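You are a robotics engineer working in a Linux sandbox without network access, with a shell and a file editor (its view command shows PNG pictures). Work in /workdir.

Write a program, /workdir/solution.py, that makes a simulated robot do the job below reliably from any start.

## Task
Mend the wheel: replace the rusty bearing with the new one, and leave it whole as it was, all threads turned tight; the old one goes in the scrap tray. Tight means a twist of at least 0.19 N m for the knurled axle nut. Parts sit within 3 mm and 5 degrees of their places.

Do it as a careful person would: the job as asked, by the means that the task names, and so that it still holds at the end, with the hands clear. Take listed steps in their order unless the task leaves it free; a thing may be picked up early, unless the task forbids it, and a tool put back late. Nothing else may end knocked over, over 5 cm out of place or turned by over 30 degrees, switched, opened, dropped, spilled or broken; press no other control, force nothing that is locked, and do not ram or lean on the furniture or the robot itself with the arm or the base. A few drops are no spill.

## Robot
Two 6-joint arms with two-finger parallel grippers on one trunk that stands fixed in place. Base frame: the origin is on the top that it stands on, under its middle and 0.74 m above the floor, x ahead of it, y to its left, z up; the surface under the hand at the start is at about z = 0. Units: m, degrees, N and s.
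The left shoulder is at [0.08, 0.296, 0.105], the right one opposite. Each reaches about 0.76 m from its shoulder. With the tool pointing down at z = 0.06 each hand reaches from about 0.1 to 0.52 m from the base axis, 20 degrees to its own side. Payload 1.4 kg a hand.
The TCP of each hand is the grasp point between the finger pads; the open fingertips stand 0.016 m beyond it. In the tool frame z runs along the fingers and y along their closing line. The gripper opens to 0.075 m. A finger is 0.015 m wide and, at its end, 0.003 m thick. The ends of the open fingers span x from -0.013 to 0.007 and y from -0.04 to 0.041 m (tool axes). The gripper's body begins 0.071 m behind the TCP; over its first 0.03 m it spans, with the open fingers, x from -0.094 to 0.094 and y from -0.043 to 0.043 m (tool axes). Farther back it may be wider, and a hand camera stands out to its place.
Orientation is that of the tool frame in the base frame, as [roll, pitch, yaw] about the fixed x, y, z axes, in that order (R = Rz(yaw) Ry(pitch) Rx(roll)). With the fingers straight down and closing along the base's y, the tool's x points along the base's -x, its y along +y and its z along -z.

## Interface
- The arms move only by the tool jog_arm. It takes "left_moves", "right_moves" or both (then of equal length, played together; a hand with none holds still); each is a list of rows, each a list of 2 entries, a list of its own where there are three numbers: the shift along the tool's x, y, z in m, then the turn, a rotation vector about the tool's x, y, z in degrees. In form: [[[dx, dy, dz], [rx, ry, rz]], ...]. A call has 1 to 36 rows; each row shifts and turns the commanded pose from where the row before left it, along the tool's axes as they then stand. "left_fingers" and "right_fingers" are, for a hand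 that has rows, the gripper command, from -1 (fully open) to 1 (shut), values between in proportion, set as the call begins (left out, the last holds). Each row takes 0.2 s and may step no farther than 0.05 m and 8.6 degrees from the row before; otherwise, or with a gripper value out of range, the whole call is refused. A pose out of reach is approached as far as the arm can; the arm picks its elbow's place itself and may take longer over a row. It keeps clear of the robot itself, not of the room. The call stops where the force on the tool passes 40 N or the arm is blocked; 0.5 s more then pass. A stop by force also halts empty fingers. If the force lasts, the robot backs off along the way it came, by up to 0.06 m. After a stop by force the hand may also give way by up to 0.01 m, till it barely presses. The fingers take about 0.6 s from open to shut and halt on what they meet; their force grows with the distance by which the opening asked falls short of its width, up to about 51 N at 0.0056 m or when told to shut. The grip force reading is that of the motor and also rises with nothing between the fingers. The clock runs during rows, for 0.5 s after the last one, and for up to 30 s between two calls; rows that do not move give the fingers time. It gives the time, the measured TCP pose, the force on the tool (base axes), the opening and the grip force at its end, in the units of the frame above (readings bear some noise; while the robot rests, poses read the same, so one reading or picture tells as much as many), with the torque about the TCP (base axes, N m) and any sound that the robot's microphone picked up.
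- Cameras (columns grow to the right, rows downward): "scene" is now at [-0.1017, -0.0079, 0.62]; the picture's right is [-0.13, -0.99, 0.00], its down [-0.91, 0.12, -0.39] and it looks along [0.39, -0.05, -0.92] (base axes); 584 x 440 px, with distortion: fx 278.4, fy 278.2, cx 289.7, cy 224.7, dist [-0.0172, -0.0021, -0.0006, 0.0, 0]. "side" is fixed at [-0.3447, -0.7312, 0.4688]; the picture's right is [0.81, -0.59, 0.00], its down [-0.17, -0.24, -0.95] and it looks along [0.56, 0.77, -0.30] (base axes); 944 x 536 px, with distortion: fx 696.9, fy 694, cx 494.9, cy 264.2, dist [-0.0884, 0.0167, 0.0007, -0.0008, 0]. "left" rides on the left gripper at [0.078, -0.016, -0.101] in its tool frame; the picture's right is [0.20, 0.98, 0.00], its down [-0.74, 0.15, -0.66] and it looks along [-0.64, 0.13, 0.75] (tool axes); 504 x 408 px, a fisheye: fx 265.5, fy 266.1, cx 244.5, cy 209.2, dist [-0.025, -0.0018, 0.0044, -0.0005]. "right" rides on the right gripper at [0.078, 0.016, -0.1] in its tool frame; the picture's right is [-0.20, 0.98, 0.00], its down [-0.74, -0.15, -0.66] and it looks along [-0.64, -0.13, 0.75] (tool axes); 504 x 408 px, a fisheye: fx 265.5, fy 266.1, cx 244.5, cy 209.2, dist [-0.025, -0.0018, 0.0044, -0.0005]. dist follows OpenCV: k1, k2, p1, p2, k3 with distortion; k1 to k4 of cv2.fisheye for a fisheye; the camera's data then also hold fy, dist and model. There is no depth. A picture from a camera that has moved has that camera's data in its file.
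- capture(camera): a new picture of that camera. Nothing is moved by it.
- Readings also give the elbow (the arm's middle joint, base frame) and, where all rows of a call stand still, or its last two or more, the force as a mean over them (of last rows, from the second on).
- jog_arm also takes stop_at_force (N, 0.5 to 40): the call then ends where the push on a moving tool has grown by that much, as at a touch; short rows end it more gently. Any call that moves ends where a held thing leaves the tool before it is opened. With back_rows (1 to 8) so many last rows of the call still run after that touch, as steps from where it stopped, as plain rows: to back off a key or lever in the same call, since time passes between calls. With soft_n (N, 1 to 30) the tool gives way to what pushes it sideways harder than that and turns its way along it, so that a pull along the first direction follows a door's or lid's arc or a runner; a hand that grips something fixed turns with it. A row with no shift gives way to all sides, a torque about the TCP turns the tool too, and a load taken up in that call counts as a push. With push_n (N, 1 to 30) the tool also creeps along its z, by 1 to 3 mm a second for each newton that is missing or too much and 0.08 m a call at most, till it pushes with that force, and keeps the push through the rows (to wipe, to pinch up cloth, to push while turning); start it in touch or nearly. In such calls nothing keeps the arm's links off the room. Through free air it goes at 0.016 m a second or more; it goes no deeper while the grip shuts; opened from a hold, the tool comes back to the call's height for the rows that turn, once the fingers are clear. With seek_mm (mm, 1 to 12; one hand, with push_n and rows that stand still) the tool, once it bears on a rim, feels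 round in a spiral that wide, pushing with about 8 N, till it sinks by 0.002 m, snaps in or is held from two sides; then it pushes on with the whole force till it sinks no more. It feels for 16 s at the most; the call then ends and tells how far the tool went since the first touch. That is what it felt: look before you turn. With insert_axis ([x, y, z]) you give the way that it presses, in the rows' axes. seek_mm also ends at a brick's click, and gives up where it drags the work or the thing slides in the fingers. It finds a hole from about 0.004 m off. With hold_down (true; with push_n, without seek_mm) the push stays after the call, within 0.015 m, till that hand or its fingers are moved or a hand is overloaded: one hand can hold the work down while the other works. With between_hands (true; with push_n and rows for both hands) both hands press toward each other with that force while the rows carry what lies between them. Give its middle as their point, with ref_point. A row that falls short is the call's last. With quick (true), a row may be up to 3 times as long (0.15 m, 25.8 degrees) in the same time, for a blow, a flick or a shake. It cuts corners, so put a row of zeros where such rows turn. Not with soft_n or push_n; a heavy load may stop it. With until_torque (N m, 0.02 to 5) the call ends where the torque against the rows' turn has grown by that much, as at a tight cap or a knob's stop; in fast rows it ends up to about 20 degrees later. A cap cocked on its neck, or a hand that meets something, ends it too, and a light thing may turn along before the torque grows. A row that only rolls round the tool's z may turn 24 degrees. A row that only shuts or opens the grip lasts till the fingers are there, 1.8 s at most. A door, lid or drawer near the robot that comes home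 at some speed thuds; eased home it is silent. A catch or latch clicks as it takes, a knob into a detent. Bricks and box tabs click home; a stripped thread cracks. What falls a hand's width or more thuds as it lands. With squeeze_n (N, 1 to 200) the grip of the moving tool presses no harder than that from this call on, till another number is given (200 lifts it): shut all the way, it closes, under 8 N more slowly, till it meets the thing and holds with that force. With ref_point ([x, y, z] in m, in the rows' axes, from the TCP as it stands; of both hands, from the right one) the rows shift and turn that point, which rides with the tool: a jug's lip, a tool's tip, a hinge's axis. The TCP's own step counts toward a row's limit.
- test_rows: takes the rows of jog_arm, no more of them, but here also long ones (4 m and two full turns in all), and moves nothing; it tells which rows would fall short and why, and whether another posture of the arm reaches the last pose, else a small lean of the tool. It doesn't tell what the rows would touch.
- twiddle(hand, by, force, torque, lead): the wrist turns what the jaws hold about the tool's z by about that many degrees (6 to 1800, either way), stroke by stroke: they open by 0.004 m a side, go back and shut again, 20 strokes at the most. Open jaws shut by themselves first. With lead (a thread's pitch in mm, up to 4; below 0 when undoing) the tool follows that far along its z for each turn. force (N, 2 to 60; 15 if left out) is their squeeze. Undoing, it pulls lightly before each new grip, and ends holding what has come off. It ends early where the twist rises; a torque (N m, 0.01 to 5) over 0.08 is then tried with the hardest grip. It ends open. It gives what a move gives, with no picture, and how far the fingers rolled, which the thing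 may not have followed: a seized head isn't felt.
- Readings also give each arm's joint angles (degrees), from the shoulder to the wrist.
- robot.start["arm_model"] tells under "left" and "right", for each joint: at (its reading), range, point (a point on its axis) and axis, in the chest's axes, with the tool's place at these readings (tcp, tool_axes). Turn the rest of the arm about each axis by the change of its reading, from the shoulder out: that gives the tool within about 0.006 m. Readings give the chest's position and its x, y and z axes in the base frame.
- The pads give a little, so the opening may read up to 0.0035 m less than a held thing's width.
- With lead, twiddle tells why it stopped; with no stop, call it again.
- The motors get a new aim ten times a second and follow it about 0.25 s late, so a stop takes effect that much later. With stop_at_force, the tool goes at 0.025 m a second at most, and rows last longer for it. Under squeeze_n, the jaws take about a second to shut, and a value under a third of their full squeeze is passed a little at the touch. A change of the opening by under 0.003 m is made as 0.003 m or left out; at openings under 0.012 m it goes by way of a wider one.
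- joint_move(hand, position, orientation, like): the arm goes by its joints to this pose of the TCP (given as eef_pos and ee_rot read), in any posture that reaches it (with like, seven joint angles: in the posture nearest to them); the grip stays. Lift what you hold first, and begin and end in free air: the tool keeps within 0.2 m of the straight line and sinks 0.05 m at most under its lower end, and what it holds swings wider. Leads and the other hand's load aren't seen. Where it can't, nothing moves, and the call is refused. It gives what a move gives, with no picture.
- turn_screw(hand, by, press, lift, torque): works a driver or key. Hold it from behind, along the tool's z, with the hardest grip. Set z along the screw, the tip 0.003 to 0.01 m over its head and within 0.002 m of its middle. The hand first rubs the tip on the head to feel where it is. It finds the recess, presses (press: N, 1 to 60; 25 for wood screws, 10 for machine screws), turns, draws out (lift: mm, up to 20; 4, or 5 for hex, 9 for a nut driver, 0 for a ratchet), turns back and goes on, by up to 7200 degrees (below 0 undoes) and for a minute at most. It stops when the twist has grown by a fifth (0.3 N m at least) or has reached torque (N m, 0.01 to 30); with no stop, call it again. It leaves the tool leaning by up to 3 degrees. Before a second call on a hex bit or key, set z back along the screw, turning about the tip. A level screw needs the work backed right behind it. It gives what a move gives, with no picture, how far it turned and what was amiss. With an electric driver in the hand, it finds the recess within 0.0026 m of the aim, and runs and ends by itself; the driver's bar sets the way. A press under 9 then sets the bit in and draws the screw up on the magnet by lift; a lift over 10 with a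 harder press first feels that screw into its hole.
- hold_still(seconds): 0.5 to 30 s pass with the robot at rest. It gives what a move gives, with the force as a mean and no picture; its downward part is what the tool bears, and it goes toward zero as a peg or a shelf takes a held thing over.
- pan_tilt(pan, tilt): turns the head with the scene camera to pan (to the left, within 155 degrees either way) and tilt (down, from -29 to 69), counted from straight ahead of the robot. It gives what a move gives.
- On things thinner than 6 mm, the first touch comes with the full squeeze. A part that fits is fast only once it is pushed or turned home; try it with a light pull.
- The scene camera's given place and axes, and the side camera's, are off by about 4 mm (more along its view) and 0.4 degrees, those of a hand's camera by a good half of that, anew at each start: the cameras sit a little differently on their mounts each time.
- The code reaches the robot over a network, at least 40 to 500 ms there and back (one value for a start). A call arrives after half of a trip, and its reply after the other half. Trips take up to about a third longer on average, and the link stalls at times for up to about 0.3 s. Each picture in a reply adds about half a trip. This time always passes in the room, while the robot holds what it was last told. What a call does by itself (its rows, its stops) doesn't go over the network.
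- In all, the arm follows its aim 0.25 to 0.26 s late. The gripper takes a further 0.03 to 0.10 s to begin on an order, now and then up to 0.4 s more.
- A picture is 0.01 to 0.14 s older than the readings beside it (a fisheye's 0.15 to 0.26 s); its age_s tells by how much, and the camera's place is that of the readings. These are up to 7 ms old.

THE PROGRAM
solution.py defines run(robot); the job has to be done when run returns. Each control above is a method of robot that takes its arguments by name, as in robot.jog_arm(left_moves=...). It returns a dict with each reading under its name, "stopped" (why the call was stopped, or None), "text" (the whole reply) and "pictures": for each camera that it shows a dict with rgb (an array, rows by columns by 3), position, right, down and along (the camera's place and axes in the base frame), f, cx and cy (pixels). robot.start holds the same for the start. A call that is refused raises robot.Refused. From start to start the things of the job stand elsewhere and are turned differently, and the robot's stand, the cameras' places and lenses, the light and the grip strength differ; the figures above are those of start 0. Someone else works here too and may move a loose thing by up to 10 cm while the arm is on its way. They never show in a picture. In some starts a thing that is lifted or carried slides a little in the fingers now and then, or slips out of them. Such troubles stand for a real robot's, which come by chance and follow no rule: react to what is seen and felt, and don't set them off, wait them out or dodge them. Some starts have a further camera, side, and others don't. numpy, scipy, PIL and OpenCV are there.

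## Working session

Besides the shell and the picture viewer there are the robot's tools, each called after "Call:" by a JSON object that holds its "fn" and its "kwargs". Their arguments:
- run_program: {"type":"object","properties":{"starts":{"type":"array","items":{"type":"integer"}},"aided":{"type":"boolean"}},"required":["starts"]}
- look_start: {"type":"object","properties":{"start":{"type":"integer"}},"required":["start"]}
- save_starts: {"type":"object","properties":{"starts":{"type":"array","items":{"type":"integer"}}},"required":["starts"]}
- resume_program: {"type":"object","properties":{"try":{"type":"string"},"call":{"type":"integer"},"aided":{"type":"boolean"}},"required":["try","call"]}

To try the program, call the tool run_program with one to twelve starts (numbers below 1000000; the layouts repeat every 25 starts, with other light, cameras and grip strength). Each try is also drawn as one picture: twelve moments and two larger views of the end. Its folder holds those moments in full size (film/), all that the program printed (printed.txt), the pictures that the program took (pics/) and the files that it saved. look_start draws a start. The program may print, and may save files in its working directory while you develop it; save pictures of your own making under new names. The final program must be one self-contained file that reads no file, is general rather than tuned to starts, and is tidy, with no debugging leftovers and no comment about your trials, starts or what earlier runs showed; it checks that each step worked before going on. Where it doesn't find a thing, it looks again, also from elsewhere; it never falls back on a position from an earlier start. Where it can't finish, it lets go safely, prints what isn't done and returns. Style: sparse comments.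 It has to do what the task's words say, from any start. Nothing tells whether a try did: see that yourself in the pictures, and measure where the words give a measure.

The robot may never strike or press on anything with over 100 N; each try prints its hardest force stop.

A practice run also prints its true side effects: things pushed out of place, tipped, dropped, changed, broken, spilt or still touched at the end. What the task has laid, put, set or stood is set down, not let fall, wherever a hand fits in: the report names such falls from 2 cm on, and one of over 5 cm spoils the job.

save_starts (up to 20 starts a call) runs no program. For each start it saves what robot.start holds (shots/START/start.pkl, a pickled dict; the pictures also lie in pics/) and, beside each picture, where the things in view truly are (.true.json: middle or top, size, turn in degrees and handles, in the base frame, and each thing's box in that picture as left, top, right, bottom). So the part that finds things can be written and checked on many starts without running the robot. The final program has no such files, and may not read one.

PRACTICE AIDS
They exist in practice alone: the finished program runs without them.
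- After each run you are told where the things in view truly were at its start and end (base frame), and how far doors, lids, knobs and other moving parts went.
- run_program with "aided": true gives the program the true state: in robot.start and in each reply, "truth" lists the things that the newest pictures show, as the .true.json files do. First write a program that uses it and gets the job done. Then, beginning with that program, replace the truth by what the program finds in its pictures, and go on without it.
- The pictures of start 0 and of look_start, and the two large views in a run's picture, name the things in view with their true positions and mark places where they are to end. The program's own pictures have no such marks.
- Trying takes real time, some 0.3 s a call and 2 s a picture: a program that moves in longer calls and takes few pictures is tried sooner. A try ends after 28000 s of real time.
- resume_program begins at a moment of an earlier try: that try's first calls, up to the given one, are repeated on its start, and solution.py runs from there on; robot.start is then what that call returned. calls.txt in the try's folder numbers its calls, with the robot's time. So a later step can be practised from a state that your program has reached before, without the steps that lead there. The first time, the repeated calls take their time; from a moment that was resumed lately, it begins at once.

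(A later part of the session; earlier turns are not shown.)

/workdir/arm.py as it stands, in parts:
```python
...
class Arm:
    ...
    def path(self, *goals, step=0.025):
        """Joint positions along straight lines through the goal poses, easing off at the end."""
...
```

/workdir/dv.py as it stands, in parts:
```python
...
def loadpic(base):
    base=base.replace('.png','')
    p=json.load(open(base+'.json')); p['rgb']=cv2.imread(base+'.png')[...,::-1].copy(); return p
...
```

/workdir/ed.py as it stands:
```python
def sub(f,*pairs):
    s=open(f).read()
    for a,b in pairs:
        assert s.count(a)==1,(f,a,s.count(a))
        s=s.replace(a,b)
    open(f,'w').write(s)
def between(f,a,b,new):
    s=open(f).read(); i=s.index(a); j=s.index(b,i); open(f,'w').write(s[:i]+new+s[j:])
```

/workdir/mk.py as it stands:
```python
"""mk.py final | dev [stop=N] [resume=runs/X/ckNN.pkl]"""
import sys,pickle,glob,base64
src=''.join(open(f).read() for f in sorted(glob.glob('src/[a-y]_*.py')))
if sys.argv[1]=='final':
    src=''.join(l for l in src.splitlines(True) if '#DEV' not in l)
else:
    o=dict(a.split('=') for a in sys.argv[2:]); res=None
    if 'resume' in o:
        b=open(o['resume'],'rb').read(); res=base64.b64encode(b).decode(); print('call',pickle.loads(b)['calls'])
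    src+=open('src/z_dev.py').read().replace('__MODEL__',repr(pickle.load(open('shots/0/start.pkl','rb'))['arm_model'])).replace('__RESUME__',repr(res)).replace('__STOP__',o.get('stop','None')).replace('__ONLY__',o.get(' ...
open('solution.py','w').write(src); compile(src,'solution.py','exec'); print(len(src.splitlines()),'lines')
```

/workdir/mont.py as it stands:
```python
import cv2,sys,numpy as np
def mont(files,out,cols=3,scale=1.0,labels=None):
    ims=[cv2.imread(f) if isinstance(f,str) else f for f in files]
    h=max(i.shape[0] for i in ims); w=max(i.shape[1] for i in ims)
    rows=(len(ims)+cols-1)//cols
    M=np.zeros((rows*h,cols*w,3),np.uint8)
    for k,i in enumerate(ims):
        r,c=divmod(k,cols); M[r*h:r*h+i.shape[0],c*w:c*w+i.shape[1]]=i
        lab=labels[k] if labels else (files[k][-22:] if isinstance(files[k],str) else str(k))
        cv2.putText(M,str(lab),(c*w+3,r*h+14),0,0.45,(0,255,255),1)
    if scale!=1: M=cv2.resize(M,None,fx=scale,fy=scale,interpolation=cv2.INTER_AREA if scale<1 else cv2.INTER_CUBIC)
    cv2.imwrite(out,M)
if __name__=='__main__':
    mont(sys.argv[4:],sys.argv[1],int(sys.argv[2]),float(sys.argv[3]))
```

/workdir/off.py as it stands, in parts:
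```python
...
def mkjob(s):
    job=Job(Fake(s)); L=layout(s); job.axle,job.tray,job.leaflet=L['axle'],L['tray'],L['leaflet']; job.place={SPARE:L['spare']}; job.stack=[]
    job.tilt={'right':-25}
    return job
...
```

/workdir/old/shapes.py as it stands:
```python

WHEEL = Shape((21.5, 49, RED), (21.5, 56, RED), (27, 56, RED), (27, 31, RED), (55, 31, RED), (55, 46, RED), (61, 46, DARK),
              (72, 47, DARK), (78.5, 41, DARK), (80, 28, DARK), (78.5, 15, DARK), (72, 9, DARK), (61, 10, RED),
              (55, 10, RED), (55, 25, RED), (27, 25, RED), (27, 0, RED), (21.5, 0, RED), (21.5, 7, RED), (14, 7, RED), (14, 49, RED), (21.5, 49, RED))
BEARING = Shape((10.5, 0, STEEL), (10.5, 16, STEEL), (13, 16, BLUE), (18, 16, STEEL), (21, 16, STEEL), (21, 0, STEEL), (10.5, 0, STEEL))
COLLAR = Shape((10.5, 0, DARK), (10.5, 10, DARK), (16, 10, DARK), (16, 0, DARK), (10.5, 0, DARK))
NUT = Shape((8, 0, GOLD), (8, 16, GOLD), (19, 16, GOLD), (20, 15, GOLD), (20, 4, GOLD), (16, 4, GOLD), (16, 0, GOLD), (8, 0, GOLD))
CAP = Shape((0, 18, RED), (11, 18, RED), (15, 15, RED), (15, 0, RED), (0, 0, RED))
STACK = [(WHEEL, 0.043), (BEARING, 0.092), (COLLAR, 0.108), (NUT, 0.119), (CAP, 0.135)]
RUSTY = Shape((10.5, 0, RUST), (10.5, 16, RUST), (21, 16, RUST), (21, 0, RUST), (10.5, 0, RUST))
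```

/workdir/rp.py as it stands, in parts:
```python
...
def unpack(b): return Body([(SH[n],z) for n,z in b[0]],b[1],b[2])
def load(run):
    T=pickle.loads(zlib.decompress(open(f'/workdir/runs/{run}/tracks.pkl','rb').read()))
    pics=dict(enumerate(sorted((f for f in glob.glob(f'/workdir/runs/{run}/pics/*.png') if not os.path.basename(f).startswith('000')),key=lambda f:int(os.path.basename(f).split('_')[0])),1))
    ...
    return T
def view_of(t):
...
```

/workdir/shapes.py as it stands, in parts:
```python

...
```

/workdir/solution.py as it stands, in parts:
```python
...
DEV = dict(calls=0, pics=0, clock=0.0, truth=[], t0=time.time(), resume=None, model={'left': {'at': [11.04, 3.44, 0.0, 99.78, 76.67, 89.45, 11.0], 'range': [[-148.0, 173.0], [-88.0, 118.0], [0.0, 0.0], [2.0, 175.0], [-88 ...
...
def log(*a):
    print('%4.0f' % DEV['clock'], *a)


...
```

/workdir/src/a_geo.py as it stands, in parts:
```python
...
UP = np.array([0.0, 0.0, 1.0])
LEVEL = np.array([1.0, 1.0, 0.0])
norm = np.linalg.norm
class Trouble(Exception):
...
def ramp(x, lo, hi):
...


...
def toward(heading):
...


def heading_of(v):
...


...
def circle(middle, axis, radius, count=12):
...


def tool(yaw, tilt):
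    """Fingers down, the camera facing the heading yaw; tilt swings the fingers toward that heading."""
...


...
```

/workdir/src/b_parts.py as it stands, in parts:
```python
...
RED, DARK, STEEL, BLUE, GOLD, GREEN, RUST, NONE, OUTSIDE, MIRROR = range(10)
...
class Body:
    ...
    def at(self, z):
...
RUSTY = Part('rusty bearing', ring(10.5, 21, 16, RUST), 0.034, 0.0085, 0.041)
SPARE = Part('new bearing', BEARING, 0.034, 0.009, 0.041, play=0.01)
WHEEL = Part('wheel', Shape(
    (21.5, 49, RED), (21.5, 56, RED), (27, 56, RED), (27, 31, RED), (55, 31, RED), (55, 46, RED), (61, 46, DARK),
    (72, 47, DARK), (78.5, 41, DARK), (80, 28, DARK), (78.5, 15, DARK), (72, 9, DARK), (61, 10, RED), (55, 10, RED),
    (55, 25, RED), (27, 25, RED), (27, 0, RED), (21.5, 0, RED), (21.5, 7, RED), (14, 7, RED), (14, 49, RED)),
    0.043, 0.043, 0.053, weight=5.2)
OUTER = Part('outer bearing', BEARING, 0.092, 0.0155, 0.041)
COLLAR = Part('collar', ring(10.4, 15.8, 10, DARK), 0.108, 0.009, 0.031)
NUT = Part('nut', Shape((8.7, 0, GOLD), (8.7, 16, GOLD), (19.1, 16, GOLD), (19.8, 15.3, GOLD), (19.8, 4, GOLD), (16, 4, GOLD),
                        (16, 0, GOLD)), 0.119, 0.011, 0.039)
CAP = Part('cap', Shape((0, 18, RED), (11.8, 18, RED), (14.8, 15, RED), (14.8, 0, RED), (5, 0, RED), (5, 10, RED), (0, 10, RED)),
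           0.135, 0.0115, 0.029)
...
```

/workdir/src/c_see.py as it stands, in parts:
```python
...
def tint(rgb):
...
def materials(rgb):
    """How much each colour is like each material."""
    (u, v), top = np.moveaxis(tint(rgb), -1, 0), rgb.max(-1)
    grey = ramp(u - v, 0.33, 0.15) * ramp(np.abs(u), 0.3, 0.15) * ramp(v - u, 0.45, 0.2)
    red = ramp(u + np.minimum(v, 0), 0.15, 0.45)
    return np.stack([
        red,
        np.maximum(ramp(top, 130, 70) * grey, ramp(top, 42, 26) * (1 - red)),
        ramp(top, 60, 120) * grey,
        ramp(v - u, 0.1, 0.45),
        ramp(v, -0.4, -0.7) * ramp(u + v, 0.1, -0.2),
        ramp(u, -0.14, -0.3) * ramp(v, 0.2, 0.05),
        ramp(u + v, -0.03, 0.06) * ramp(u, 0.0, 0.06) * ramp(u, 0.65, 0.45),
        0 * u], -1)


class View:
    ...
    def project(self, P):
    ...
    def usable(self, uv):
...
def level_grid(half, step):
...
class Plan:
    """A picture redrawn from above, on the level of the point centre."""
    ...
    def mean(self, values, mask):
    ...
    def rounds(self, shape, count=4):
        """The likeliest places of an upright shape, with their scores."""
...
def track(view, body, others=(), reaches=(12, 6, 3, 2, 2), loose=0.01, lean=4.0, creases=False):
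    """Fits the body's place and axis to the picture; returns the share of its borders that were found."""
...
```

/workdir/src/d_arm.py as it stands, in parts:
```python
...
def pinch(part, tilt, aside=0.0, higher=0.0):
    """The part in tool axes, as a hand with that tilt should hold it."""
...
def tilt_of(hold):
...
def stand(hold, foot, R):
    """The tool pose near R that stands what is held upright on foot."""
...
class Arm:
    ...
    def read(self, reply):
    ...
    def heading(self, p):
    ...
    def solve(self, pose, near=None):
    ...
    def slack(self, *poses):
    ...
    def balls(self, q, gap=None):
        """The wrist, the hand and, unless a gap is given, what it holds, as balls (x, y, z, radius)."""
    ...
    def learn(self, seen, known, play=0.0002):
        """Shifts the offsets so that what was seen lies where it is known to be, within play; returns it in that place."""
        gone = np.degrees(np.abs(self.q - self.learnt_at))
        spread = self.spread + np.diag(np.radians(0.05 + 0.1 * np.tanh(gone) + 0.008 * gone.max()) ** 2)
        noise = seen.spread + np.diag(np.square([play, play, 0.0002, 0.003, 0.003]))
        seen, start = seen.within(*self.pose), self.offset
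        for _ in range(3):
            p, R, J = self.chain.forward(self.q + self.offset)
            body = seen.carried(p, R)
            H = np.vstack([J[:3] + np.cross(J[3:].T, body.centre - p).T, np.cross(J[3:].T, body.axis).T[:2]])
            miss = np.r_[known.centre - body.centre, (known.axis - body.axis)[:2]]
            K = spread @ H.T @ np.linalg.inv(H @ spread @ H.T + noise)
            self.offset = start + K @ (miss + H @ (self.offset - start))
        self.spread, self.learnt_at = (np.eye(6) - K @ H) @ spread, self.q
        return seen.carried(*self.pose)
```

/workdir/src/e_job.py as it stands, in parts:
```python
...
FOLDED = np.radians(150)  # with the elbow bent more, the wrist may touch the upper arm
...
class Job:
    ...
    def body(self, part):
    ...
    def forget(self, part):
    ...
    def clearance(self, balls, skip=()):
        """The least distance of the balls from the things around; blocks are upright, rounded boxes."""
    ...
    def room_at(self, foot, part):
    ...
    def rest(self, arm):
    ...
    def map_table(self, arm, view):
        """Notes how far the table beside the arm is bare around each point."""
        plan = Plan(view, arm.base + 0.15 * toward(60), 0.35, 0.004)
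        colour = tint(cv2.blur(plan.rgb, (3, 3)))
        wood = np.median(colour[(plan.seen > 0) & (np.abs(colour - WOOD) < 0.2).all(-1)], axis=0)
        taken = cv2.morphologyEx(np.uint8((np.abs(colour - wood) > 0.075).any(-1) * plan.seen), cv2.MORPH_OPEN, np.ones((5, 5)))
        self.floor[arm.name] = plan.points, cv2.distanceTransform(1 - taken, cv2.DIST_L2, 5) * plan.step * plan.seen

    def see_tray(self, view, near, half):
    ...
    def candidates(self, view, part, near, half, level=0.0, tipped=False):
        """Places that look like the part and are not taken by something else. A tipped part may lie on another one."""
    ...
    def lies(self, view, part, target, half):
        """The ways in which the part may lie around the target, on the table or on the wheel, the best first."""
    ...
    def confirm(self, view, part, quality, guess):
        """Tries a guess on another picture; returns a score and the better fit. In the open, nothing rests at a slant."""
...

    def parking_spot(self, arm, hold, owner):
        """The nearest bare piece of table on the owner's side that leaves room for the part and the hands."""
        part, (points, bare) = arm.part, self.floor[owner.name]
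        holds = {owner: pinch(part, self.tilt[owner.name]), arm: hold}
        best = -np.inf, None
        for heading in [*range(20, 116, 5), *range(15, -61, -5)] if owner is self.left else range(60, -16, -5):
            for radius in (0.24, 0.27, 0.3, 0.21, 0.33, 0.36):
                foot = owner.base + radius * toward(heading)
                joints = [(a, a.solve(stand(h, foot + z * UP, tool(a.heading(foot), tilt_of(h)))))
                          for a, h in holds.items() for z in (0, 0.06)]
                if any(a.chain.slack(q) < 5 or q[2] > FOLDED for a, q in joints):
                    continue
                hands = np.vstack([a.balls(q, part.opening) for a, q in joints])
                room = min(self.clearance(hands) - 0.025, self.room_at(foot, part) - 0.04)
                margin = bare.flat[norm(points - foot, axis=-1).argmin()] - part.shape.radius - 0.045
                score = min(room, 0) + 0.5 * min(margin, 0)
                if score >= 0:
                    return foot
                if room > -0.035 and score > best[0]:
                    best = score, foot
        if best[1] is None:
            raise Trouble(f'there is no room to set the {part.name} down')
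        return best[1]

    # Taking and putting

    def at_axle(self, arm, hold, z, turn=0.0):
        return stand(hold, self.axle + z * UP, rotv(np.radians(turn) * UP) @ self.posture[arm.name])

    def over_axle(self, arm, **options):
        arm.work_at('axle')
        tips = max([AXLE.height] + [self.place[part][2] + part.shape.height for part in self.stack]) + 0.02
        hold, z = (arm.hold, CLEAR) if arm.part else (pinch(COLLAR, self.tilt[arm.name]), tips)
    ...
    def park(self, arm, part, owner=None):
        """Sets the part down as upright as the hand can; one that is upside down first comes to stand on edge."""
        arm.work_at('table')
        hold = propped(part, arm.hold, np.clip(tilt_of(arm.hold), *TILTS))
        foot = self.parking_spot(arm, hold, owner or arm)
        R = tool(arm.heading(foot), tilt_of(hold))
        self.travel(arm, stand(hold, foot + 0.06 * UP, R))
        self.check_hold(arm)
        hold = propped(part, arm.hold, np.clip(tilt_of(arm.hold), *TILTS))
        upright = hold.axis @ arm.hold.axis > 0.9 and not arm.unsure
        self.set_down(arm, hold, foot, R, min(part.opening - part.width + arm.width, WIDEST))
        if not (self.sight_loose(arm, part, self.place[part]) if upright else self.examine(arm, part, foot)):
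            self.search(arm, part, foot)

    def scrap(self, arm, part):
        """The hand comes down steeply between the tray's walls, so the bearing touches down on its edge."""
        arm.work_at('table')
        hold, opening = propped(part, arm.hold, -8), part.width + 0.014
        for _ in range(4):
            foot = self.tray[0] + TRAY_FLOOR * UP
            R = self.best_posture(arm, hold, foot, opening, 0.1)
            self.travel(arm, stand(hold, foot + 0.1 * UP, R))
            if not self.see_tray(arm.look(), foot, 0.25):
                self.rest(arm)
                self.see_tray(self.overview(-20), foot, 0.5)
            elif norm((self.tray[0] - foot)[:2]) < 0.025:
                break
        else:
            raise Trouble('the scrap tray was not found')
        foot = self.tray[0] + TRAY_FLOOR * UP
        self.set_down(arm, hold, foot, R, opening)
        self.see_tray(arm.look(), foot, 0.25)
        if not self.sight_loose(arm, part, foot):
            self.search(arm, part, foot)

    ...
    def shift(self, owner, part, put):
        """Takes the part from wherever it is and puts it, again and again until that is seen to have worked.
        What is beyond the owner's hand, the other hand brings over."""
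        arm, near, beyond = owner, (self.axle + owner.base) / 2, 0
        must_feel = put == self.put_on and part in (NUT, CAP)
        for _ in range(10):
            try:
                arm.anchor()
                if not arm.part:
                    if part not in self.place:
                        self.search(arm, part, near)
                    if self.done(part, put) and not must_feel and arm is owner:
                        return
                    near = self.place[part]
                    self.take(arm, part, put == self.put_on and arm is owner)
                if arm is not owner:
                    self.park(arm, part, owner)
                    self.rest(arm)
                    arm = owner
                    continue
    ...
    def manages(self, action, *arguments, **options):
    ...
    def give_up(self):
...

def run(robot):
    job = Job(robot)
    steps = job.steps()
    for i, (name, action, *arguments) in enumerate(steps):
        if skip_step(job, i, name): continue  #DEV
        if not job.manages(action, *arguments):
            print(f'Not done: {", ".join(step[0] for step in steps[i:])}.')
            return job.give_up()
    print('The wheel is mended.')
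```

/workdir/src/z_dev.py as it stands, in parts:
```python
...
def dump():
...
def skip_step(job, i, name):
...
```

```bash
cd /workdir; cat > t_rust.py <<'E'
from rp import *
np.set_printoptions(precision=2)
out=[]
for run in sorted(glob.glob('runs/0[3-7]*_start*')):
    run=run[5:]
    if not os.path.exists(f'runs/{run}/tracks.pkl'): continue
    done=set()
    try: T=load(run)
    except Exception: continue
    for t in T:
        if not t['file'] or t['pic'] in done or not t['file'].endswith(('right.png','left.png')) or t['name']!='rusty bearing': continue
        done.add(t['pic'])
        R=[x for x in t['truth'] if x['name'].startswith('rusty') and 'centre' in x]
        if R and R[0]['centre'][2]<0.011 and R[0]['tilt'] in (0,180): out.append((t,R[0]))
print(len(out),{t['run'] for t,_ in out})
pickle.dump(out,open('/tmp/rust.pkl','wb'))
E
python3 t_rust.py; cat > t_rust2.py <<'E'
from rp import *
np.set_printoptions(precision=2)
L=pickle.load(open('/tmp/rust.pkl','rb')); ims=[];labs=[]
for t,R in L:
    pic,v=view_of(t); c=np.array(R['centre'])
    plan=Plan(v,c*LEVEL+0.0136*UP,0.05,0.002)
    r=norm(plan.points-c*LEVEL,axis=-1)
    if plan.seen[r<0.04].mean()<0.9: continue
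    dark=cv2.blur(plan.rgb.max(-1),(15,15)); ij=np.unravel_index(np.where(r<0.035,dark,999).argmin(),dark.shape); p=plan.points[ij]
    plan=Plan(v,p,0.05,0.001); r=norm(plan.points-p,axis=-1)
    a,b=plan.rgb[(r>0.013)&(r<0.018)],plan.rgb[(r>0.035)&(r<0.05)]
    a,b=np.median(a,0),np.median(b,0)
    print(t['run'][-3:],t['pic'],t['file'][-9:-4],'rust',tint(a),'%.0f'%a.max(),'%.2f'%materials(a)[RUST],'wood',tint(b),'%.0f'%b.max(),'%.2f'%materials(b)[RUST],t['gain'])
E
python3 t_rust2.py | awk 'NR%2==0' | head -40
```

```text
153 {'074_start231', '052_start15', '052_start21', '074_start234', '074_start226'}
t15 227 right rust [ 0.37 -0.4 ] 29 0.03 wood [ 0.17 -0.17] 74 0.29 [0.93 1.   1.13]
t15 229 right rust [ 0.16 -0.15] 82 0.51 wood [ 0.16 -0.11] 90 0.89 [0.93 1.   1.13]
t15 233 right rust [ 0.27 -0.28] 40 0.17 wood [ 0.15 -0.15] 83 0.39 [0.93 1.   1.13]
t15 235 right rust [ 0.22 -0.2 ] 49 0.47 wood [ 0.17 -0.18] 87 0.30 [0.93 1.   1.13]
t15 239 right rust [ 0.15 -0.14] 47 0.43 wood [ 0.14 -0.09] 79 0.85 [0.93 1.   1.13]
t15 241 right rust [ 0.26 -0.16] 59 1.00 wood [ 0.15 -0.13] 107 0.50 [0.93 1.   1.13]
t15 245 right rust [ 0.29 -0.25] 41 0.79 wood [ 0.15 -0.16] 81 0.18 [0.93 1.   1.13]
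t15 249 right rust [ 0.34 -0.38] 31 0.00 wood [ 0.16 -0.17] 71 0.18 [0.93 1.   1.13]
t15 251 right rust [ 0.15 -0.08] 72 1.00 wood [ 0.16 -0.14] 87 0.51 [0.93 1.   1.13]
t15 253 right rust [ 0.27 -0.21] 45 0.94 wood [ 0.17 -0.18] 83 0.21 [0.93 1.   1.13]
t15 257 right rust [ 0.29 -0.26] 42 0.65 wood [ 0.15 -0.14] 88 0.42 [0.93 1.   1.13]
t15 262 right rust [ 0.29 -0.35] 38 0.00 wood [ 0.16 -0.18] 82 0.15 [0.93 1.   1.13]
t15 273 _left rust [ 0.31 -0.23] 55 1.00 wood [ 0.15 -0.2 ] 79 0.00 [0.88 1.   1.15]
t15 277 _left rust [ 0.18 -0.23] 51 0.00 wood [ 0.15 -0.2 ] 58 0.00 [0.88 1.   1.15]
t15 279 _left rust [ 0.25 -0.32] 38 0.00 wood [ 0.12 -0.3 ] 44 0.00 [0.88 1.   1.15]
t15 285 right rust [ 0.22 -0.13] 74 1.00 wood [ 0.18 -0.18] 85 0.36 [0.93 1.   1.13]
t21 102 right rust [ 0.24 -0.18] 49 0.92 wood [ 0.09 -0.16] 118 0.00 [0.89 1.   1.13]
t21 106 right rust [ 0.29 -0.38] 30 0.00 wood [ 0.09 -0.14] 92 0.00 [0.89 1.   1.13]
t21 108 right rust [ 0.13 -0.13] 91 0.43 wood [ 0.11 -0.17] 112 0.00 [0.89 1.   1.13]
226 89 right rust [ 0.27 -0.21] 49 1.00 wood [ 0.18 -0.22] 75 0.00 [0.95 1.   1.1 ]
226 91 right rust [ 0.46 -0.4 ] 29 0.95 wood [ 0.16 -0.17] 91 0.17 [0.95 1.   1.1 ]
226 93 right rust [ 0.23 -0.27] 46 0.00 wood [ 0.18 -0.19] 63 0.17 [0.95 1.   1.1 ]
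231 84 right rust [ 0.24 -0.22] 43 0.53 wood [ 0.14 -0.19] 82 0.00 [0.95 1.   1.1 ]
231 86 right rust [ 0.35 -0.33] 27 0.54 wood [ 0.12 -0.15] 89 0.00 [0.95 1.   1.1 ]
231 88 right rust [ 0.21 -0.28] 32 0.00 wood [ 0.1  -0.12] 59 0.22 [0.95 1.   1.1 ]
234 85 right rust [ 0.21 -0.16] 44 0.88 wood [ 0.1  -0.09] 98 0.46 [0.9  1.   1.17]
234 87 right rust [ 0.24 -0.15] 62 1.00 wood [ 0.16 -0.14] 78 0.62 [0.9  1.   1.17]
234 89 right rust [ 0.31 -0.24] 64 1.00 wood [ 0.15 -0.14] 163 0.41 [0.9  1.   1.17]
234 93 right rust [ 0.26 -0.16] 84 1.00 wood [ 0.15 -0.15] 182 0.39 [0.9  1.   1.17]
234 99 right rust [ 0.14 -0.08] 74 0.94 wood [ 0.13 -0.12] 150 0.42 [0.9  1.   1.17]
234 109 _left rust [ 0.2  -0.23] 53 0.05 wood [ 0.22 -0.26] 74 0.00 [0.94 1.   1.12]
234 111 _left rust [ 0.25 -0.37] 35 0.00 wood [ 0.14 -0.18] 80 0.00 [0.94 1.   1.12]
234 113 _left rust [ 0.3  -0.36] 28 0.00 wood [ 0.12 -0.17] 73 0.00 [0.94 1.   1.12]
234 119 right rust [ 0.23 -0.22] 46 0.39 wood [ 0.16 -0.14] 79 0.54 [0.9  1.   1.17]
234 121 right rust [ 0.24 -0.21] 48 0.71 wood [ 0.15 -0.16] 98 0.26 [0.9  1.   1.17]
234 127 right rust [ 0.18 -0.13] 59 0.93 wood [ 0.18 -0.13] 92 0.81 [0.9  1.   1.17]
234 143 _left rust [ 0.23 -0.24] 60 0.20 wood [ 0.18 -0.29] 66 0.00 [0.94 1.   1.12]
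234 145 _left rust [ 0.22 -0.31] 48 0.00 wood [ 0.19 -0.32] 57 0.00 [0.94 1.   1.12]
234 147 _left rust [ 0.23 -0.38] 38 0.00 wood [ 0.2  -0.34] 55 0.00 [0.94 1.   1.12]
234 153 right rust [ 0.22 -0.18] 49 0.81 wood [ 0.16 -0.15] 71 0.48 [0.9  1.   1.17]
```

```bash
cd /workdir; cat dv.py | head -8; cat > t_rust3.py <<'E'
from rp import *
import rp,sys
np.set_printoptions(precision=2)
L=pickle.load(open('/tmp/rust.pkl','rb'))[::2]
if not os.path.exists('/tmp/rust_n.pkl'):
    N=[]
    for run in sorted(glob.glob('runs/073_start*')+glob.glob('runs/053_start*')):
        N+=[t for t in load(run[5:]) if t['name']=='rusty bearing' and t['file']]
    pickle.dump(N,open('/tmp/rust_n.pkl','wb'))
N=pickle.load(open('/tmp/rust_n.pkl','rb'))
old=materials
def variant(k,lo,hi,w):
    def m(rgb):
        out=old(rgb); (u, v), top = np.moveaxis(tint(rgb), -1, 0), rgb.max(-1)
        out[...,RUST]=ramp(u + w*(u+v) - k*np.log((top+6)/60),lo,hi)*ramp(u+v,-0.4,-0.22)*ramp(u,0,0.08)*ramp(u,0.7,0.5)
        return out
    return m
V={'old':old,'a':variant(.18,0,.4,0),'b':variant(.25,0.05,.4,0),'c':variant(.2,0.08,.33,0.3),'d':variant(.3,0.0,.4,0.5)}
views=[(view_of(t)[1],np.array(R['centre'])*LEVEL) for t,R in L]
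views=[(v,c) for v,c in views if v.usable(v.project(circle(c+0.01*UP,UP,0.035))).all() and norm(v.eye-c)<0.3]
nv=[(view_of(t)[1],t) for t in N]
ref=None
for name,m in V.items():
    rp.materials=m; good=[];bad=[];sc=[]
    for v,c in views:
        g=b=0; s=0
        for score,foot in Plan(v,c+0.0136*UP,0.2,0.002).rounds(RUSTY.shape,4):
            if score<0.12: continue
            seen=RUSTY.body(foot); q=track(v,seen,lean=3)
            if norm((seen.foot-c)[:2])<0.03: g=max(g,q); s=max(s,score)
            elif abs(seen.foot[2])<0.025 and seen.lean<12 and v.eye[0]<1 and seen.foot[0]<0.3: b=max(b,q)
        good.append(g); bad.append(b); sc.append(s)
    Q=[];P=[]
    for v,t in nv:
        b=unpack(t['body']); Q.append(track(v,b,[unpack(o) for o in t['others']],*t['args'])); P.append(b.centre)
    Q,P=np.array(Q),np.array(P)
    if ref is None: ref=Q,P
    ok=ref[0]>0.42
    print(name,len(views),'wood good',np.percentile(good,[5,20,50]),'score',np.percentile(sc,[5,20,50]),'bad',np.percentile(bad,[50,80,95,100]),'| normal',ok.sum(),np.percentile(Q[ok],[0,5,20,50]),'shift',np.percentile(norm(P-ref[1],axis=1)[ok]*1000,[50,90,100]))
E
time python3 t_rust3.py
```

```text
import pickle,json,sys,glob
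for f in ('a_geo','b_parts','c_see'): exec(open(f'/workdir/src/{f}.py').read())
TRACKS=[]; trace=lambda *a:None
from mont import mont
np.set_printoptions(precision=1, suppress=True, linewidth=200)
def loadpic(base):
    base=base.replace('.png','')
    p=json.load(open(base+'.json')); p['rgb']=cv2.imread(base+'.png')[...,::-1].copy(); return p
old 41 wood good [0.17 0.34 0.58] score [0.2  0.41 0.61] bad [0.06 0.19 0.25 0.34] | normal 76 [0.57 0.66 0.73 0.83] shift [0. 0. 0.]
a 41 wood good [0.22 0.24 0.45] score [0.2  0.29 0.34] bad [0.1  0.23 0.27 0.31] | normal 76 [0.52 0.65 0.71 0.89] shift [0.92 3.89 8.5 ]
b 41 wood good [0.11 0.23 0.33] score [0.15 0.3  0.37] bad [0.11 0.24 0.27 0.32] | normal 76 [0.38 0.45 0.54 0.78] shift [0.98 3.47 8.29]
c 41 wood good [0.27 0.37 0.59] score [0.31 0.39 0.47] bad [0.1  0.21 0.27 0.32] | normal 76 [0.6  0.73 0.79 0.86] shift [0.76 3.45 8.02]
d 41 wood good [0.21 0.3  0.51] score [0.25 0.36 0.41] bad [0.13 0.23 0.28 0.28] | normal 76 [0.56 0.62 0.72 0.84] shift [0.81 3.06 7.85]
real	0m20.224s
user	0m19.995s
sys	0m0.192s
```

```bash
cd /workdir; python3 - <<'E'
s=open('t_rust3.py').read()
s=s.replace("def variant(k,lo,hi,w):","def variant(k,lo,hi,w,g=1,mix=0):").replace("out[...,RUST]=ramp(","out[...,RUST]=mix*out[...,RUST]+g*ramp(")
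s=s[:s.index("V={")]+"V={'old':old,'c1.5':variant(.2,0.05,.4,0.3,2),'c2':variant(.15,0.05,.4,0.3,2),'c3':variant(.2,0.0,.45,0.15,3),'mix':variant(.2,0.08,.33,0.3,0.8,0.6),'mix2':variant(.2,0.0,.4,0,1.4,0.6)}\n"+s[s.index("views=[(view_of"):]
s=s.replace("'shift',np.percentile(norm(P-ref[1],axis=1)[ok]*1000,[50,90,100])","'shift on axle',np.percentile(norm(P-ref[1],axis=1)[ok&(P[:,2]>0.035)&(P[:,2]<0.06)]*1000,[50,90,100])")
open('t_rust3.py','w').write(s)
E
python3 t_rust3.py
```

```text
old 41 wood good [0.17 0.34 0.58] score [0.2  0.41 0.61] bad [0.06 0.19 0.25 0.34] | normal 76 [0.57 0.66 0.73 0.83] shift on axle [0. 0. 0.]
c1.5 41 wood good [0.28 0.41 0.76] score [0.52 0.72 0.84] bad [0.16 0.27 0.3  0.32] | normal 76 [0.56 0.78 0.83 0.91] shift on axle [0.33 1.   1.51]
c2 41 wood good [0.34 0.61 0.79] score [0.56 0.75 0.82] bad [0.14 0.25 0.3  0.35] | normal 76 [0.57 0.78 0.85 0.91] shift on axle [0.19 0.55 1.22]
c3 41 wood good [0.22 0.33 0.77] score [0.61 0.92 1.02] bad [0.21 0.31 0.37 0.51] | normal 76 [0.55 0.78 0.84 0.92] shift on axle [0.14 0.35 1.07]
mix 41 wood good [0.24 0.67 0.74] score [0.3  0.49 0.63] bad [0.11 0.2  0.28 0.3 ] | normal 76 [0.6  0.76 0.83 0.9 ] shift on axle [0.09 0.36 0.52]
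mix2 41 wood good [0.29 0.67 0.76] score [0.46 0.55 0.69] bad [0.15 0.21 0.28 0.35] | normal 76 [0.59 0.78 0.82 0.91] shift on axle [0.05 0.13 0.39]
```

```bash
cd /workdir; python3 - <<'E'
from ed import sub
sub('src/c_see.py',("        ramp(u + v, -0.03, 0.06) * ramp(u, 0.0, 0.06) * ramp(u, 0.65, 0.45),\n","        2 * ramp(brown, 0.05, 0.4) * ramp(u + v, -0.4, -0.22) * ramp(u, 0.0, 0.08) * ramp(u, 0.7, 0.5),\n"),
("    red = ramp(u + np.minimum(v, 0), 0.15, 0.45)\n","    red = ramp(u + np.minimum(v, 0), 0.15, 0.45)\n    brown = 1.3 * u + 0.3 * v - 0.15 * np.log((top + 6) / 60)\n"))
E
cat > t_ex.py <<'E'
"""t_ex.py run layout part x,y,z pics..."""
from off import *
import rp,sys
run,lay,name,tg=sys.argv[1:5]; part=[p for p in (RUSTY,SPARE,WHEEL,OUTER,COLLAR,NUT,CAP) if p.name.startswith(name)][0]
job=mkjob(int(lay)); job.tilt['left']=13; tg=np.array([*map(float,tg.split(','))])/1000
T={t['pic']:t for t in rp.load(run)}; looks=[]
for n in map(int,sys.argv[5:]):
    if n not in T: print(n,'no track'); continue
    v0=rp.view_of(T[n])[1]; v=View(rp.loadpic(T[n]['file']),T[n]['gain']); v.eye,v.R,v.hidden=v0.eye,v0.R,v0.hidden
    print(n,'cands',[(c*1000).round() for c in job.candidates(v,part,tg,0.06+part.shape.radius,0,True)[:4]])
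    L=job.lies(v,part,tg,0.06+part.shape.radius)[:8]; looks.append((v,L))
    for q,b in L[:3]: print('   %.2f'%q,b.at(0.008)*1000,'lean %.0f'%b.lean)
fits=[job.confirm(o,part,*g) for (_,G),(o,_) in permutations(looks,2) for g in G]
for s,b in sorted(fits,key=lambda f:-f[0])[:2]: print('best %.2f'%s,b.at(0.008)*1000,'lean %.0f'%b.lean)
E
python3 t_ex.py 074_start229 4 rusty 297,-218,4 99 102 103; python3 t_ex.py 074_start234 9 rusty 335,-9,15 85 86 87 88
```

```text
99 cands [array([ 285., -222.,    0.]), array([ 337., -264.,    0.]), array([ 311., -240.,    0.]), array([ 259., -240.,    0.])]
   0.92 [ 278.9 -228.1   23.1] lean 85
   0.90 [ 279.  -228.    23.2] lean 86
   0.89 [ 279.  -227.9   22.9] lean 86
102 cands [array([ 293., -224.,    0.]), array([ 345., -262.,    0.]), array([ 323., -234.,    0.]), array([ 267., -242.,    0.])]
   0.66 [ 283.2 -226.8   22. ] lean 89
   0.66 [ 283.2 -226.7   22.2] lean 89
   0.58 [ 287.  -227.6   17.4] lean 90
103 cands [array([ 289., -218.,    0.]), array([ 335., -294.,    0.]), array([ 335., -256.,    0.]), array([ 315., -200.,    0.])]
   0.55 [ 281.4 -223.2   23.2] lean 89
   0.52 [ 281.1 -223.9   24. ] lean 90
   0.52 [ 281.  -223.9   24.1] lean 89
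best 0.80 [ 282.8 -226.6   22.8] lean 89
best 0.80 [ 282.6 -226.6   23. ] lean 89
85 cands [array([319., -17.,   0.]), array([329., -47.,   0.]), array([327., -79.,   0.])]
   0.69 [325.  -14.9   7. ] lean 2
   0.68 [325.  -14.9   7. ] lean 2
   0.68 [325.1 -14.8   6.7] lean 2
86 cands [array([259., -29.,   0.]), array([315., -53.,   0.]), array([347., -55.,   0.])]
   0.75 [260.4 -28.4   9.7] lean 34
   0.73 [260.4 -28.5   9.6] lean 34
   0.53 [259.8 -28.5  14.9] lean 13
87 cands [array([317., -15.,   0.]), array([263., -43.,   0.]), array([319.,  17.,   0.])]
   0.73 [316.4 -13.9   8.4] lean 1
   0.73 [316.4 -13.9   8.5] lean 1
   0.73 [316.4 -13.9   8.5] lean 1
88 cands [array([315.,  59.,   0.]), array([325.,  29.,   0.])]
   0.63 [316.2  55.5  26.9] lean 3
   0.57 [316.2  54.7  27.3] lean 61
   0.54 [316.   52.1  31.1] lean 25
best 0.74 [324.6 -15.    7.9] lean 1
best 0.74 [316.4 -13.9   8.3] lean 1
```

```bash
cd /workdir; cat > t_park.py <<'E'
from off import *
import sys
rng=np.random.default_rng(0)
for s in range(25):
    job=mkjob(s); arm=job.right; job.place={}; job.tilt['left']=15
    pts=arm.base+0.15*toward(60)+level_grid(0.35,0.004); job.floor['right']=pts,np.full(pts.shape[:2],0.2)
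    out=[]
    for i in range(6):
        arm.offset=np.radians(rng.normal(0,1,6)*[1.5,0.8,0.8,2,1.5,1.5]+[0,.3,.3,.5,0,0])
        arm.part=SPARE; tilt=(-25,-5,15)[i%3]; arm.hold=pinch(SPARE,tilt)
        try:
            r=job.parking_spot(arm,arm.hold,arm); f=r[0] if isinstance(r,tuple) else r
            out.append('%4.0f,%4.0f r%3.0f%s'%(*f[:2]*1000,job.room_at(f,SPARE)*1000,' y%.0f'%((heading_of(-r[1][:,0]*1)-arm.heading(f)+180)%360-180) if isinstance(r,tuple) else ''))
        except Trouble: out.append('NONE')
    print(s,' | '.join(out))
E
time python3 t_park.py
```

```text
0 NONE |  385,-243 r 49 |  215, -79 r 41 |  263,-354 r 38 |  385,-243 r 49 |  215, -79 r 41
1  263,-354 r 38 |  253, -70 r 53 |  215, -79 r 42 |  263,-354 r 38 |  253, -70 r 53 |  215, -79 r 42
2 NONE |  253, -70 r 53 |  215, -79 r 42 | NONE |  253, -70 r 53 |  215, -79 r 42
3 NONE |  230,-130 r 44 |  251,-109 r 42 | NONE |  230,-130 r 44 |  251,-109 r 42
4 NONE |  253, -70 r 53 |  215, -79 r 42 | NONE |  253, -70 r 53 |  215, -79 r 42
5 NONE |  379,-215 r 43 |  379,-215 r 43 | NONE |  379,-215 r 43 |  379,-215 r 43
6  292,-362 r 46 |  253, -70 r 53 |  215, -79 r 42 | NONE |  253, -70 r 53 |  215, -79 r 42
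7  269,-318 r 52 |  249, -30 r 44 |  266,  -5 r 50 | NONE |  249, -30 r 44 |  266,  -5 r 50
8 NONE |  253, -70 r 53 |  253, -70 r 53 |  263,-354 r 38 |  253, -70 r 53 |  253, -70 r 53
9 NONE |  253, -70 r 53 |  253, -70 r 53 | NONE |  253, -70 r 53 |  253, -70 r 53
10 NONE |  253, -70 r 53 |  253, -70 r 53 | NONE |  253, -70 r 53 |  253, -70 r 53
11  263,-354 r 38 |  385,-243 r 49 |  215, -79 r 42 |  263,-354 r 38 |  385,-243 r 49 |  215, -79 r 42
12  269,-318 r 52 |  249, -30 r 44 |  267,  -5 r 44 | NONE |  249, -30 r 44 |  267,  -5 r 44
13 NONE |  390,-300 r 54 |  390,-300 r 54 | NONE |  390,-300 r 54 |  390,-300 r 54
14  263,-354 r 38 |  253, -70 r 53 |  215, -79 r 42 | NONE |  253, -70 r 53 |  215, -79 r 42
15 NONE |  253, -70 r 53 |  215, -79 r 42 | NONE |  253, -70 r 53 |  215, -79 r 42
16 NONE |  314,-208 r 57 |  314,-208 r 57 | NONE |  314,-208 r 57 |  314,-208 r 57
17 NONE |  232,-180 r 44 |  257,-162 r 49 |  209,-152 r 15 |  232,-180 r 44 |  257,-162 r 49
18 NONE |  385,-243 r 49 |  385,-243 r 49 |  269,-282 r 15 |  385,-243 r 49 |  385,-243 r 49
19  269,-318 r 52 |  379,-215 r 43 |  379,-215 r 43 |  269,-318 r 52 |  379,-215 r 43 |  379,-215 r 43
20 NONE |  253, -70 r 53 |  253, -70 r 53 |  263,-354 r 38 |  253, -70 r 53 |  253, -70 r 53
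21  195,-139 r 37 |  230,-130 r 44 |  251,-109 r 43 |  195,-139 r 37 |  230,-130 r 44 |  251,-109 r 43
22 NONE |  379,-214 r 43 |  398,-177 r 62 | NONE |  379,-214 r 43 |  398,-177 r 62
23  263,-354 r 38 |  253, -70 r 53 |  215, -79 r 42 | NONE |  253, -70 r 53 |  215, -79 r 42
24  263,-354 r 38 |  379,-215 r 43 |  215, -79 r 42 |  263,-354 r 38 |  379,-215 r 43 |  215, -79 r 42
real	0m17.376s
user	0m17.289s
sys	0m0.068s
```

```bash
cd /workdir; python3 - <<'E'
from ed import sub, between
between('src/e_job.py',"    def parking_spot(self, arm, hold, owner):","    # Taking and putting",'''    def parking_spot(self, arm, hold, owner, yaw):
        """The nearest bare piece of table on the owner's side that leaves room for the part and the hands, if any."""
        part, (points, bare) = arm.part, self.floor[owner.name]
        holds = {owner: pinch(part, self.tilt[owner.name]), arm: hold}
        headings = [*range(20, 116, 5), *range(15, -61, -5)] if owner is self.left else range(60, -16, -5)
        best = -np.inf, None
        for heading, radius in product(headings, (0.24, 0.27, 0.3, 0.21, 0.33, 0.36)):
            foot = owner.base + radius * toward(heading)
            joints = [(a, a.solve(stand(h, foot + z * UP, tool(a.heading(foot) + yaw, tilt_of(h)))))
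                      for a, h in holds.items() for z in (0, 0.06)]
            if any(a.chain.slack(q) < 5 or q[2] > FOLDED for a, q in joints):
                continue
            hands = np.vstack([a.balls(q, part.opening) for a, q in joints])
            room = min(self.clearance(hands) - 0.025, self.room_at(foot, part) - 0.04)
            margin = bare.flat[norm(points - foot, axis=-1).argmin()] - part.shape.radius - 0.045
            score = min(room, 0) + 0.5 * min(margin, 0)
            if score >= 0:
                return foot
            if room > -0.035 and score > best[0]:
                best = score, foot
        return best[1]

''')
sub('src/e_job.py',
("""        foot = self.parking_spot(arm, hold, owner or arm)
        R = tool(arm.heading(foot), tilt_of(hold))
""","""        for yaw in (0, -80, 80):
            foot = self.parking_spot(arm, hold, owner or arm, yaw)
            if foot is not None:
                break
        else:
            raise Trouble(f'there is no room to set the {part.name} down')
        R = tool(arm.heading(foot) + yaw, tilt_of(hold))
"""),
("        must_feel = put == self.put_on and part in (NUT, CAP)\n","        by_hand = put == self.scrap or (put == self.put_on and part in (NUT, CAP))\n"),
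("if self.done(part, put) and not must_feel and arm is owner:","if self.done(part, put) and not by_hand and arm is owner:"),
("""                    self.rest(arm)
                    arm, beyond = self.left if arm is self.right else self.right, beyond + 1
                    self.forget(part)
                    if put == self.park and self.done(part, put):
                        return
""","""                    self.rest(arm)
                    if put == self.scrap and self.done(part, put):
                        return
                    arm, beyond = self.left if arm is self.right else self.right, beyond + 1
                    self.forget(part)
                    if put == self.park and self.done(part, put):
                        return
"""))
between('src/e_job.py',"def run(robot):","    print('The wheel is mended.')",'''def run(robot):
    job = Job(robot)
    steps, undone = job.steps(), []
    for i, (name, action, *arguments) in enumerate(steps):
        if skip_step(job, i, name): continue  #DEV
        if not job.manages(action, *arguments):
            undone.append(name)
            job.give_up()
            if RUSTY not in arguments or RUSTY in job.stack:
                undone += [step[0] for step in steps[i + 1:]]
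                break
''')
sub('src/e_job.py',("    print('The wheel is mended.')","    print(f'Not done: {\", \".join(undone)}.' if undone else 'The wheel is mended.')"))
E
tail -16 src/e_job.py
python3 - <<'E'
s=open('/workdir/t_park.py').read()
s=s.replace("r=job.parking_spot(arm,arm.hold,arm); f=r[0] if isinstance(r,tuple) else r","y,f=next((y,f) for y in (0,-80,80) if (f:=job.parking_spot(arm,arm.hold,arm,y)) is not None)").replace("' y%.0f'%((heading_of(-r[1][:,0]*1)-arm.heading(f)+180)%360-180) if isinstance(r,tuple) else ''","' y%d'%y").replace("except Trouble","except StopIteration").replace("(-25,-5,15)[i%3]","(-25,-35,35)[i%3]").replace("range(6)","range(3)")
open('/workdir/t_park.py','w').write(s)
E
python3 t_park.py | awk 'NR%2'
```

```text
                self.back_off(arm)
            self.manages(self.rest, arm)


def run(robot):
    job = Job(robot)
    steps, undone = job.steps(), []
    for i, (name, action, *arguments) in enumerate(steps):
        if skip_step(job, i, name): continue  #DEV
        if not job.manages(action, *arguments):
            undone.append(name)
            job.give_up()
            if RUSTY not in arguments or RUSTY in job.stack:
                undone += [step[0] for step in steps[i + 1:]]
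                break
    print(f'Not done: {", ".join(undone)}.' if undone else 'The wheel is mended.')
0  379,-214 r 43 y-80 |  379,-214 r 43 y-80 |  379,-385 r 92 y0
2  263,-354 r 38 y0 |  390,-300 r 55 y-80 |  379,-385 r 92 y0
4  379,-215 r 43 y-80 |  379,-215 r 43 y-80 |  379,-385 r 91 y0
6  389,-271 r 53 y-80 |  385,-243 r 49 y-80 |  379,-385 r 92 y0
8  379,-215 r 43 y-80 |  379,-215 r 43 y-80 |  379,-386 r 92 y0
10  419,-331 r 57 y-80 |  389,-329 r 52 y-80 |  379,-386 r 92 y0
12  299,-321 r 55 y0 |  386,-148 r 46 y-80 |  390,-300 r 74 y0
14  263,-354 r 38 y0 |  355,-352 r 51 y-80 |  379,-385 r 91 y0
16  305,-186 r 40 y-80 |  305,-186 r 40 y-80 |  332,-173 r 52 y0
18  379,-215 r 43 y-80 |  379,-215 r 43 y-80 |  389,-271 r 53 y0
20  379,-215 r 43 y-80 |  398,-177 r 43 y-80 |  379,-386 r 92 y0
22  269,-318 r 52 y0 |  386,-148 r 50 y-80 |  390,-300 r 74 y0
24  263,-354 r 38 y0 |  398,-177 r 55 y-80 |  379,-385 r 92 y0
```

```bash
cd /workdir; python3 - <<'E'
from ed import sub, between
sub('src/e_job.py',
("        self.floor[arm.name] = plan.points, cv2.distanceTransform(1 - taken, cv2.DIST_L2, 5) * plan.step * plan.seen\n",
 "        bare = cv2.distanceTransform(1 - taken, cv2.DIST_L2, 5) * plan.step\n        self.floor[arm.name] = plan.points, np.where(plan.seen, bare, 0.002)\n"),
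("""            margin = bare.flat[norm(points - foot, axis=-1).argmin()] - part.shape.radius - 0.045
            score = min(room, 0) + 0.5 * min(margin, 0)
""","""            free = bare.flat[norm(points - foot, axis=-1).argmin()]
            score = min(room, 0) + 0.5 * min(free - part.shape.radius - 0.045, 0)
"""),
("            if room > -0.035 and score > best[0]:","            if room > -0.035 and free > 0 and score > best[0]:"))
E
python3 mk.py dev undo=1,2,3,4 stop=10
```

```text
1846 lines
```

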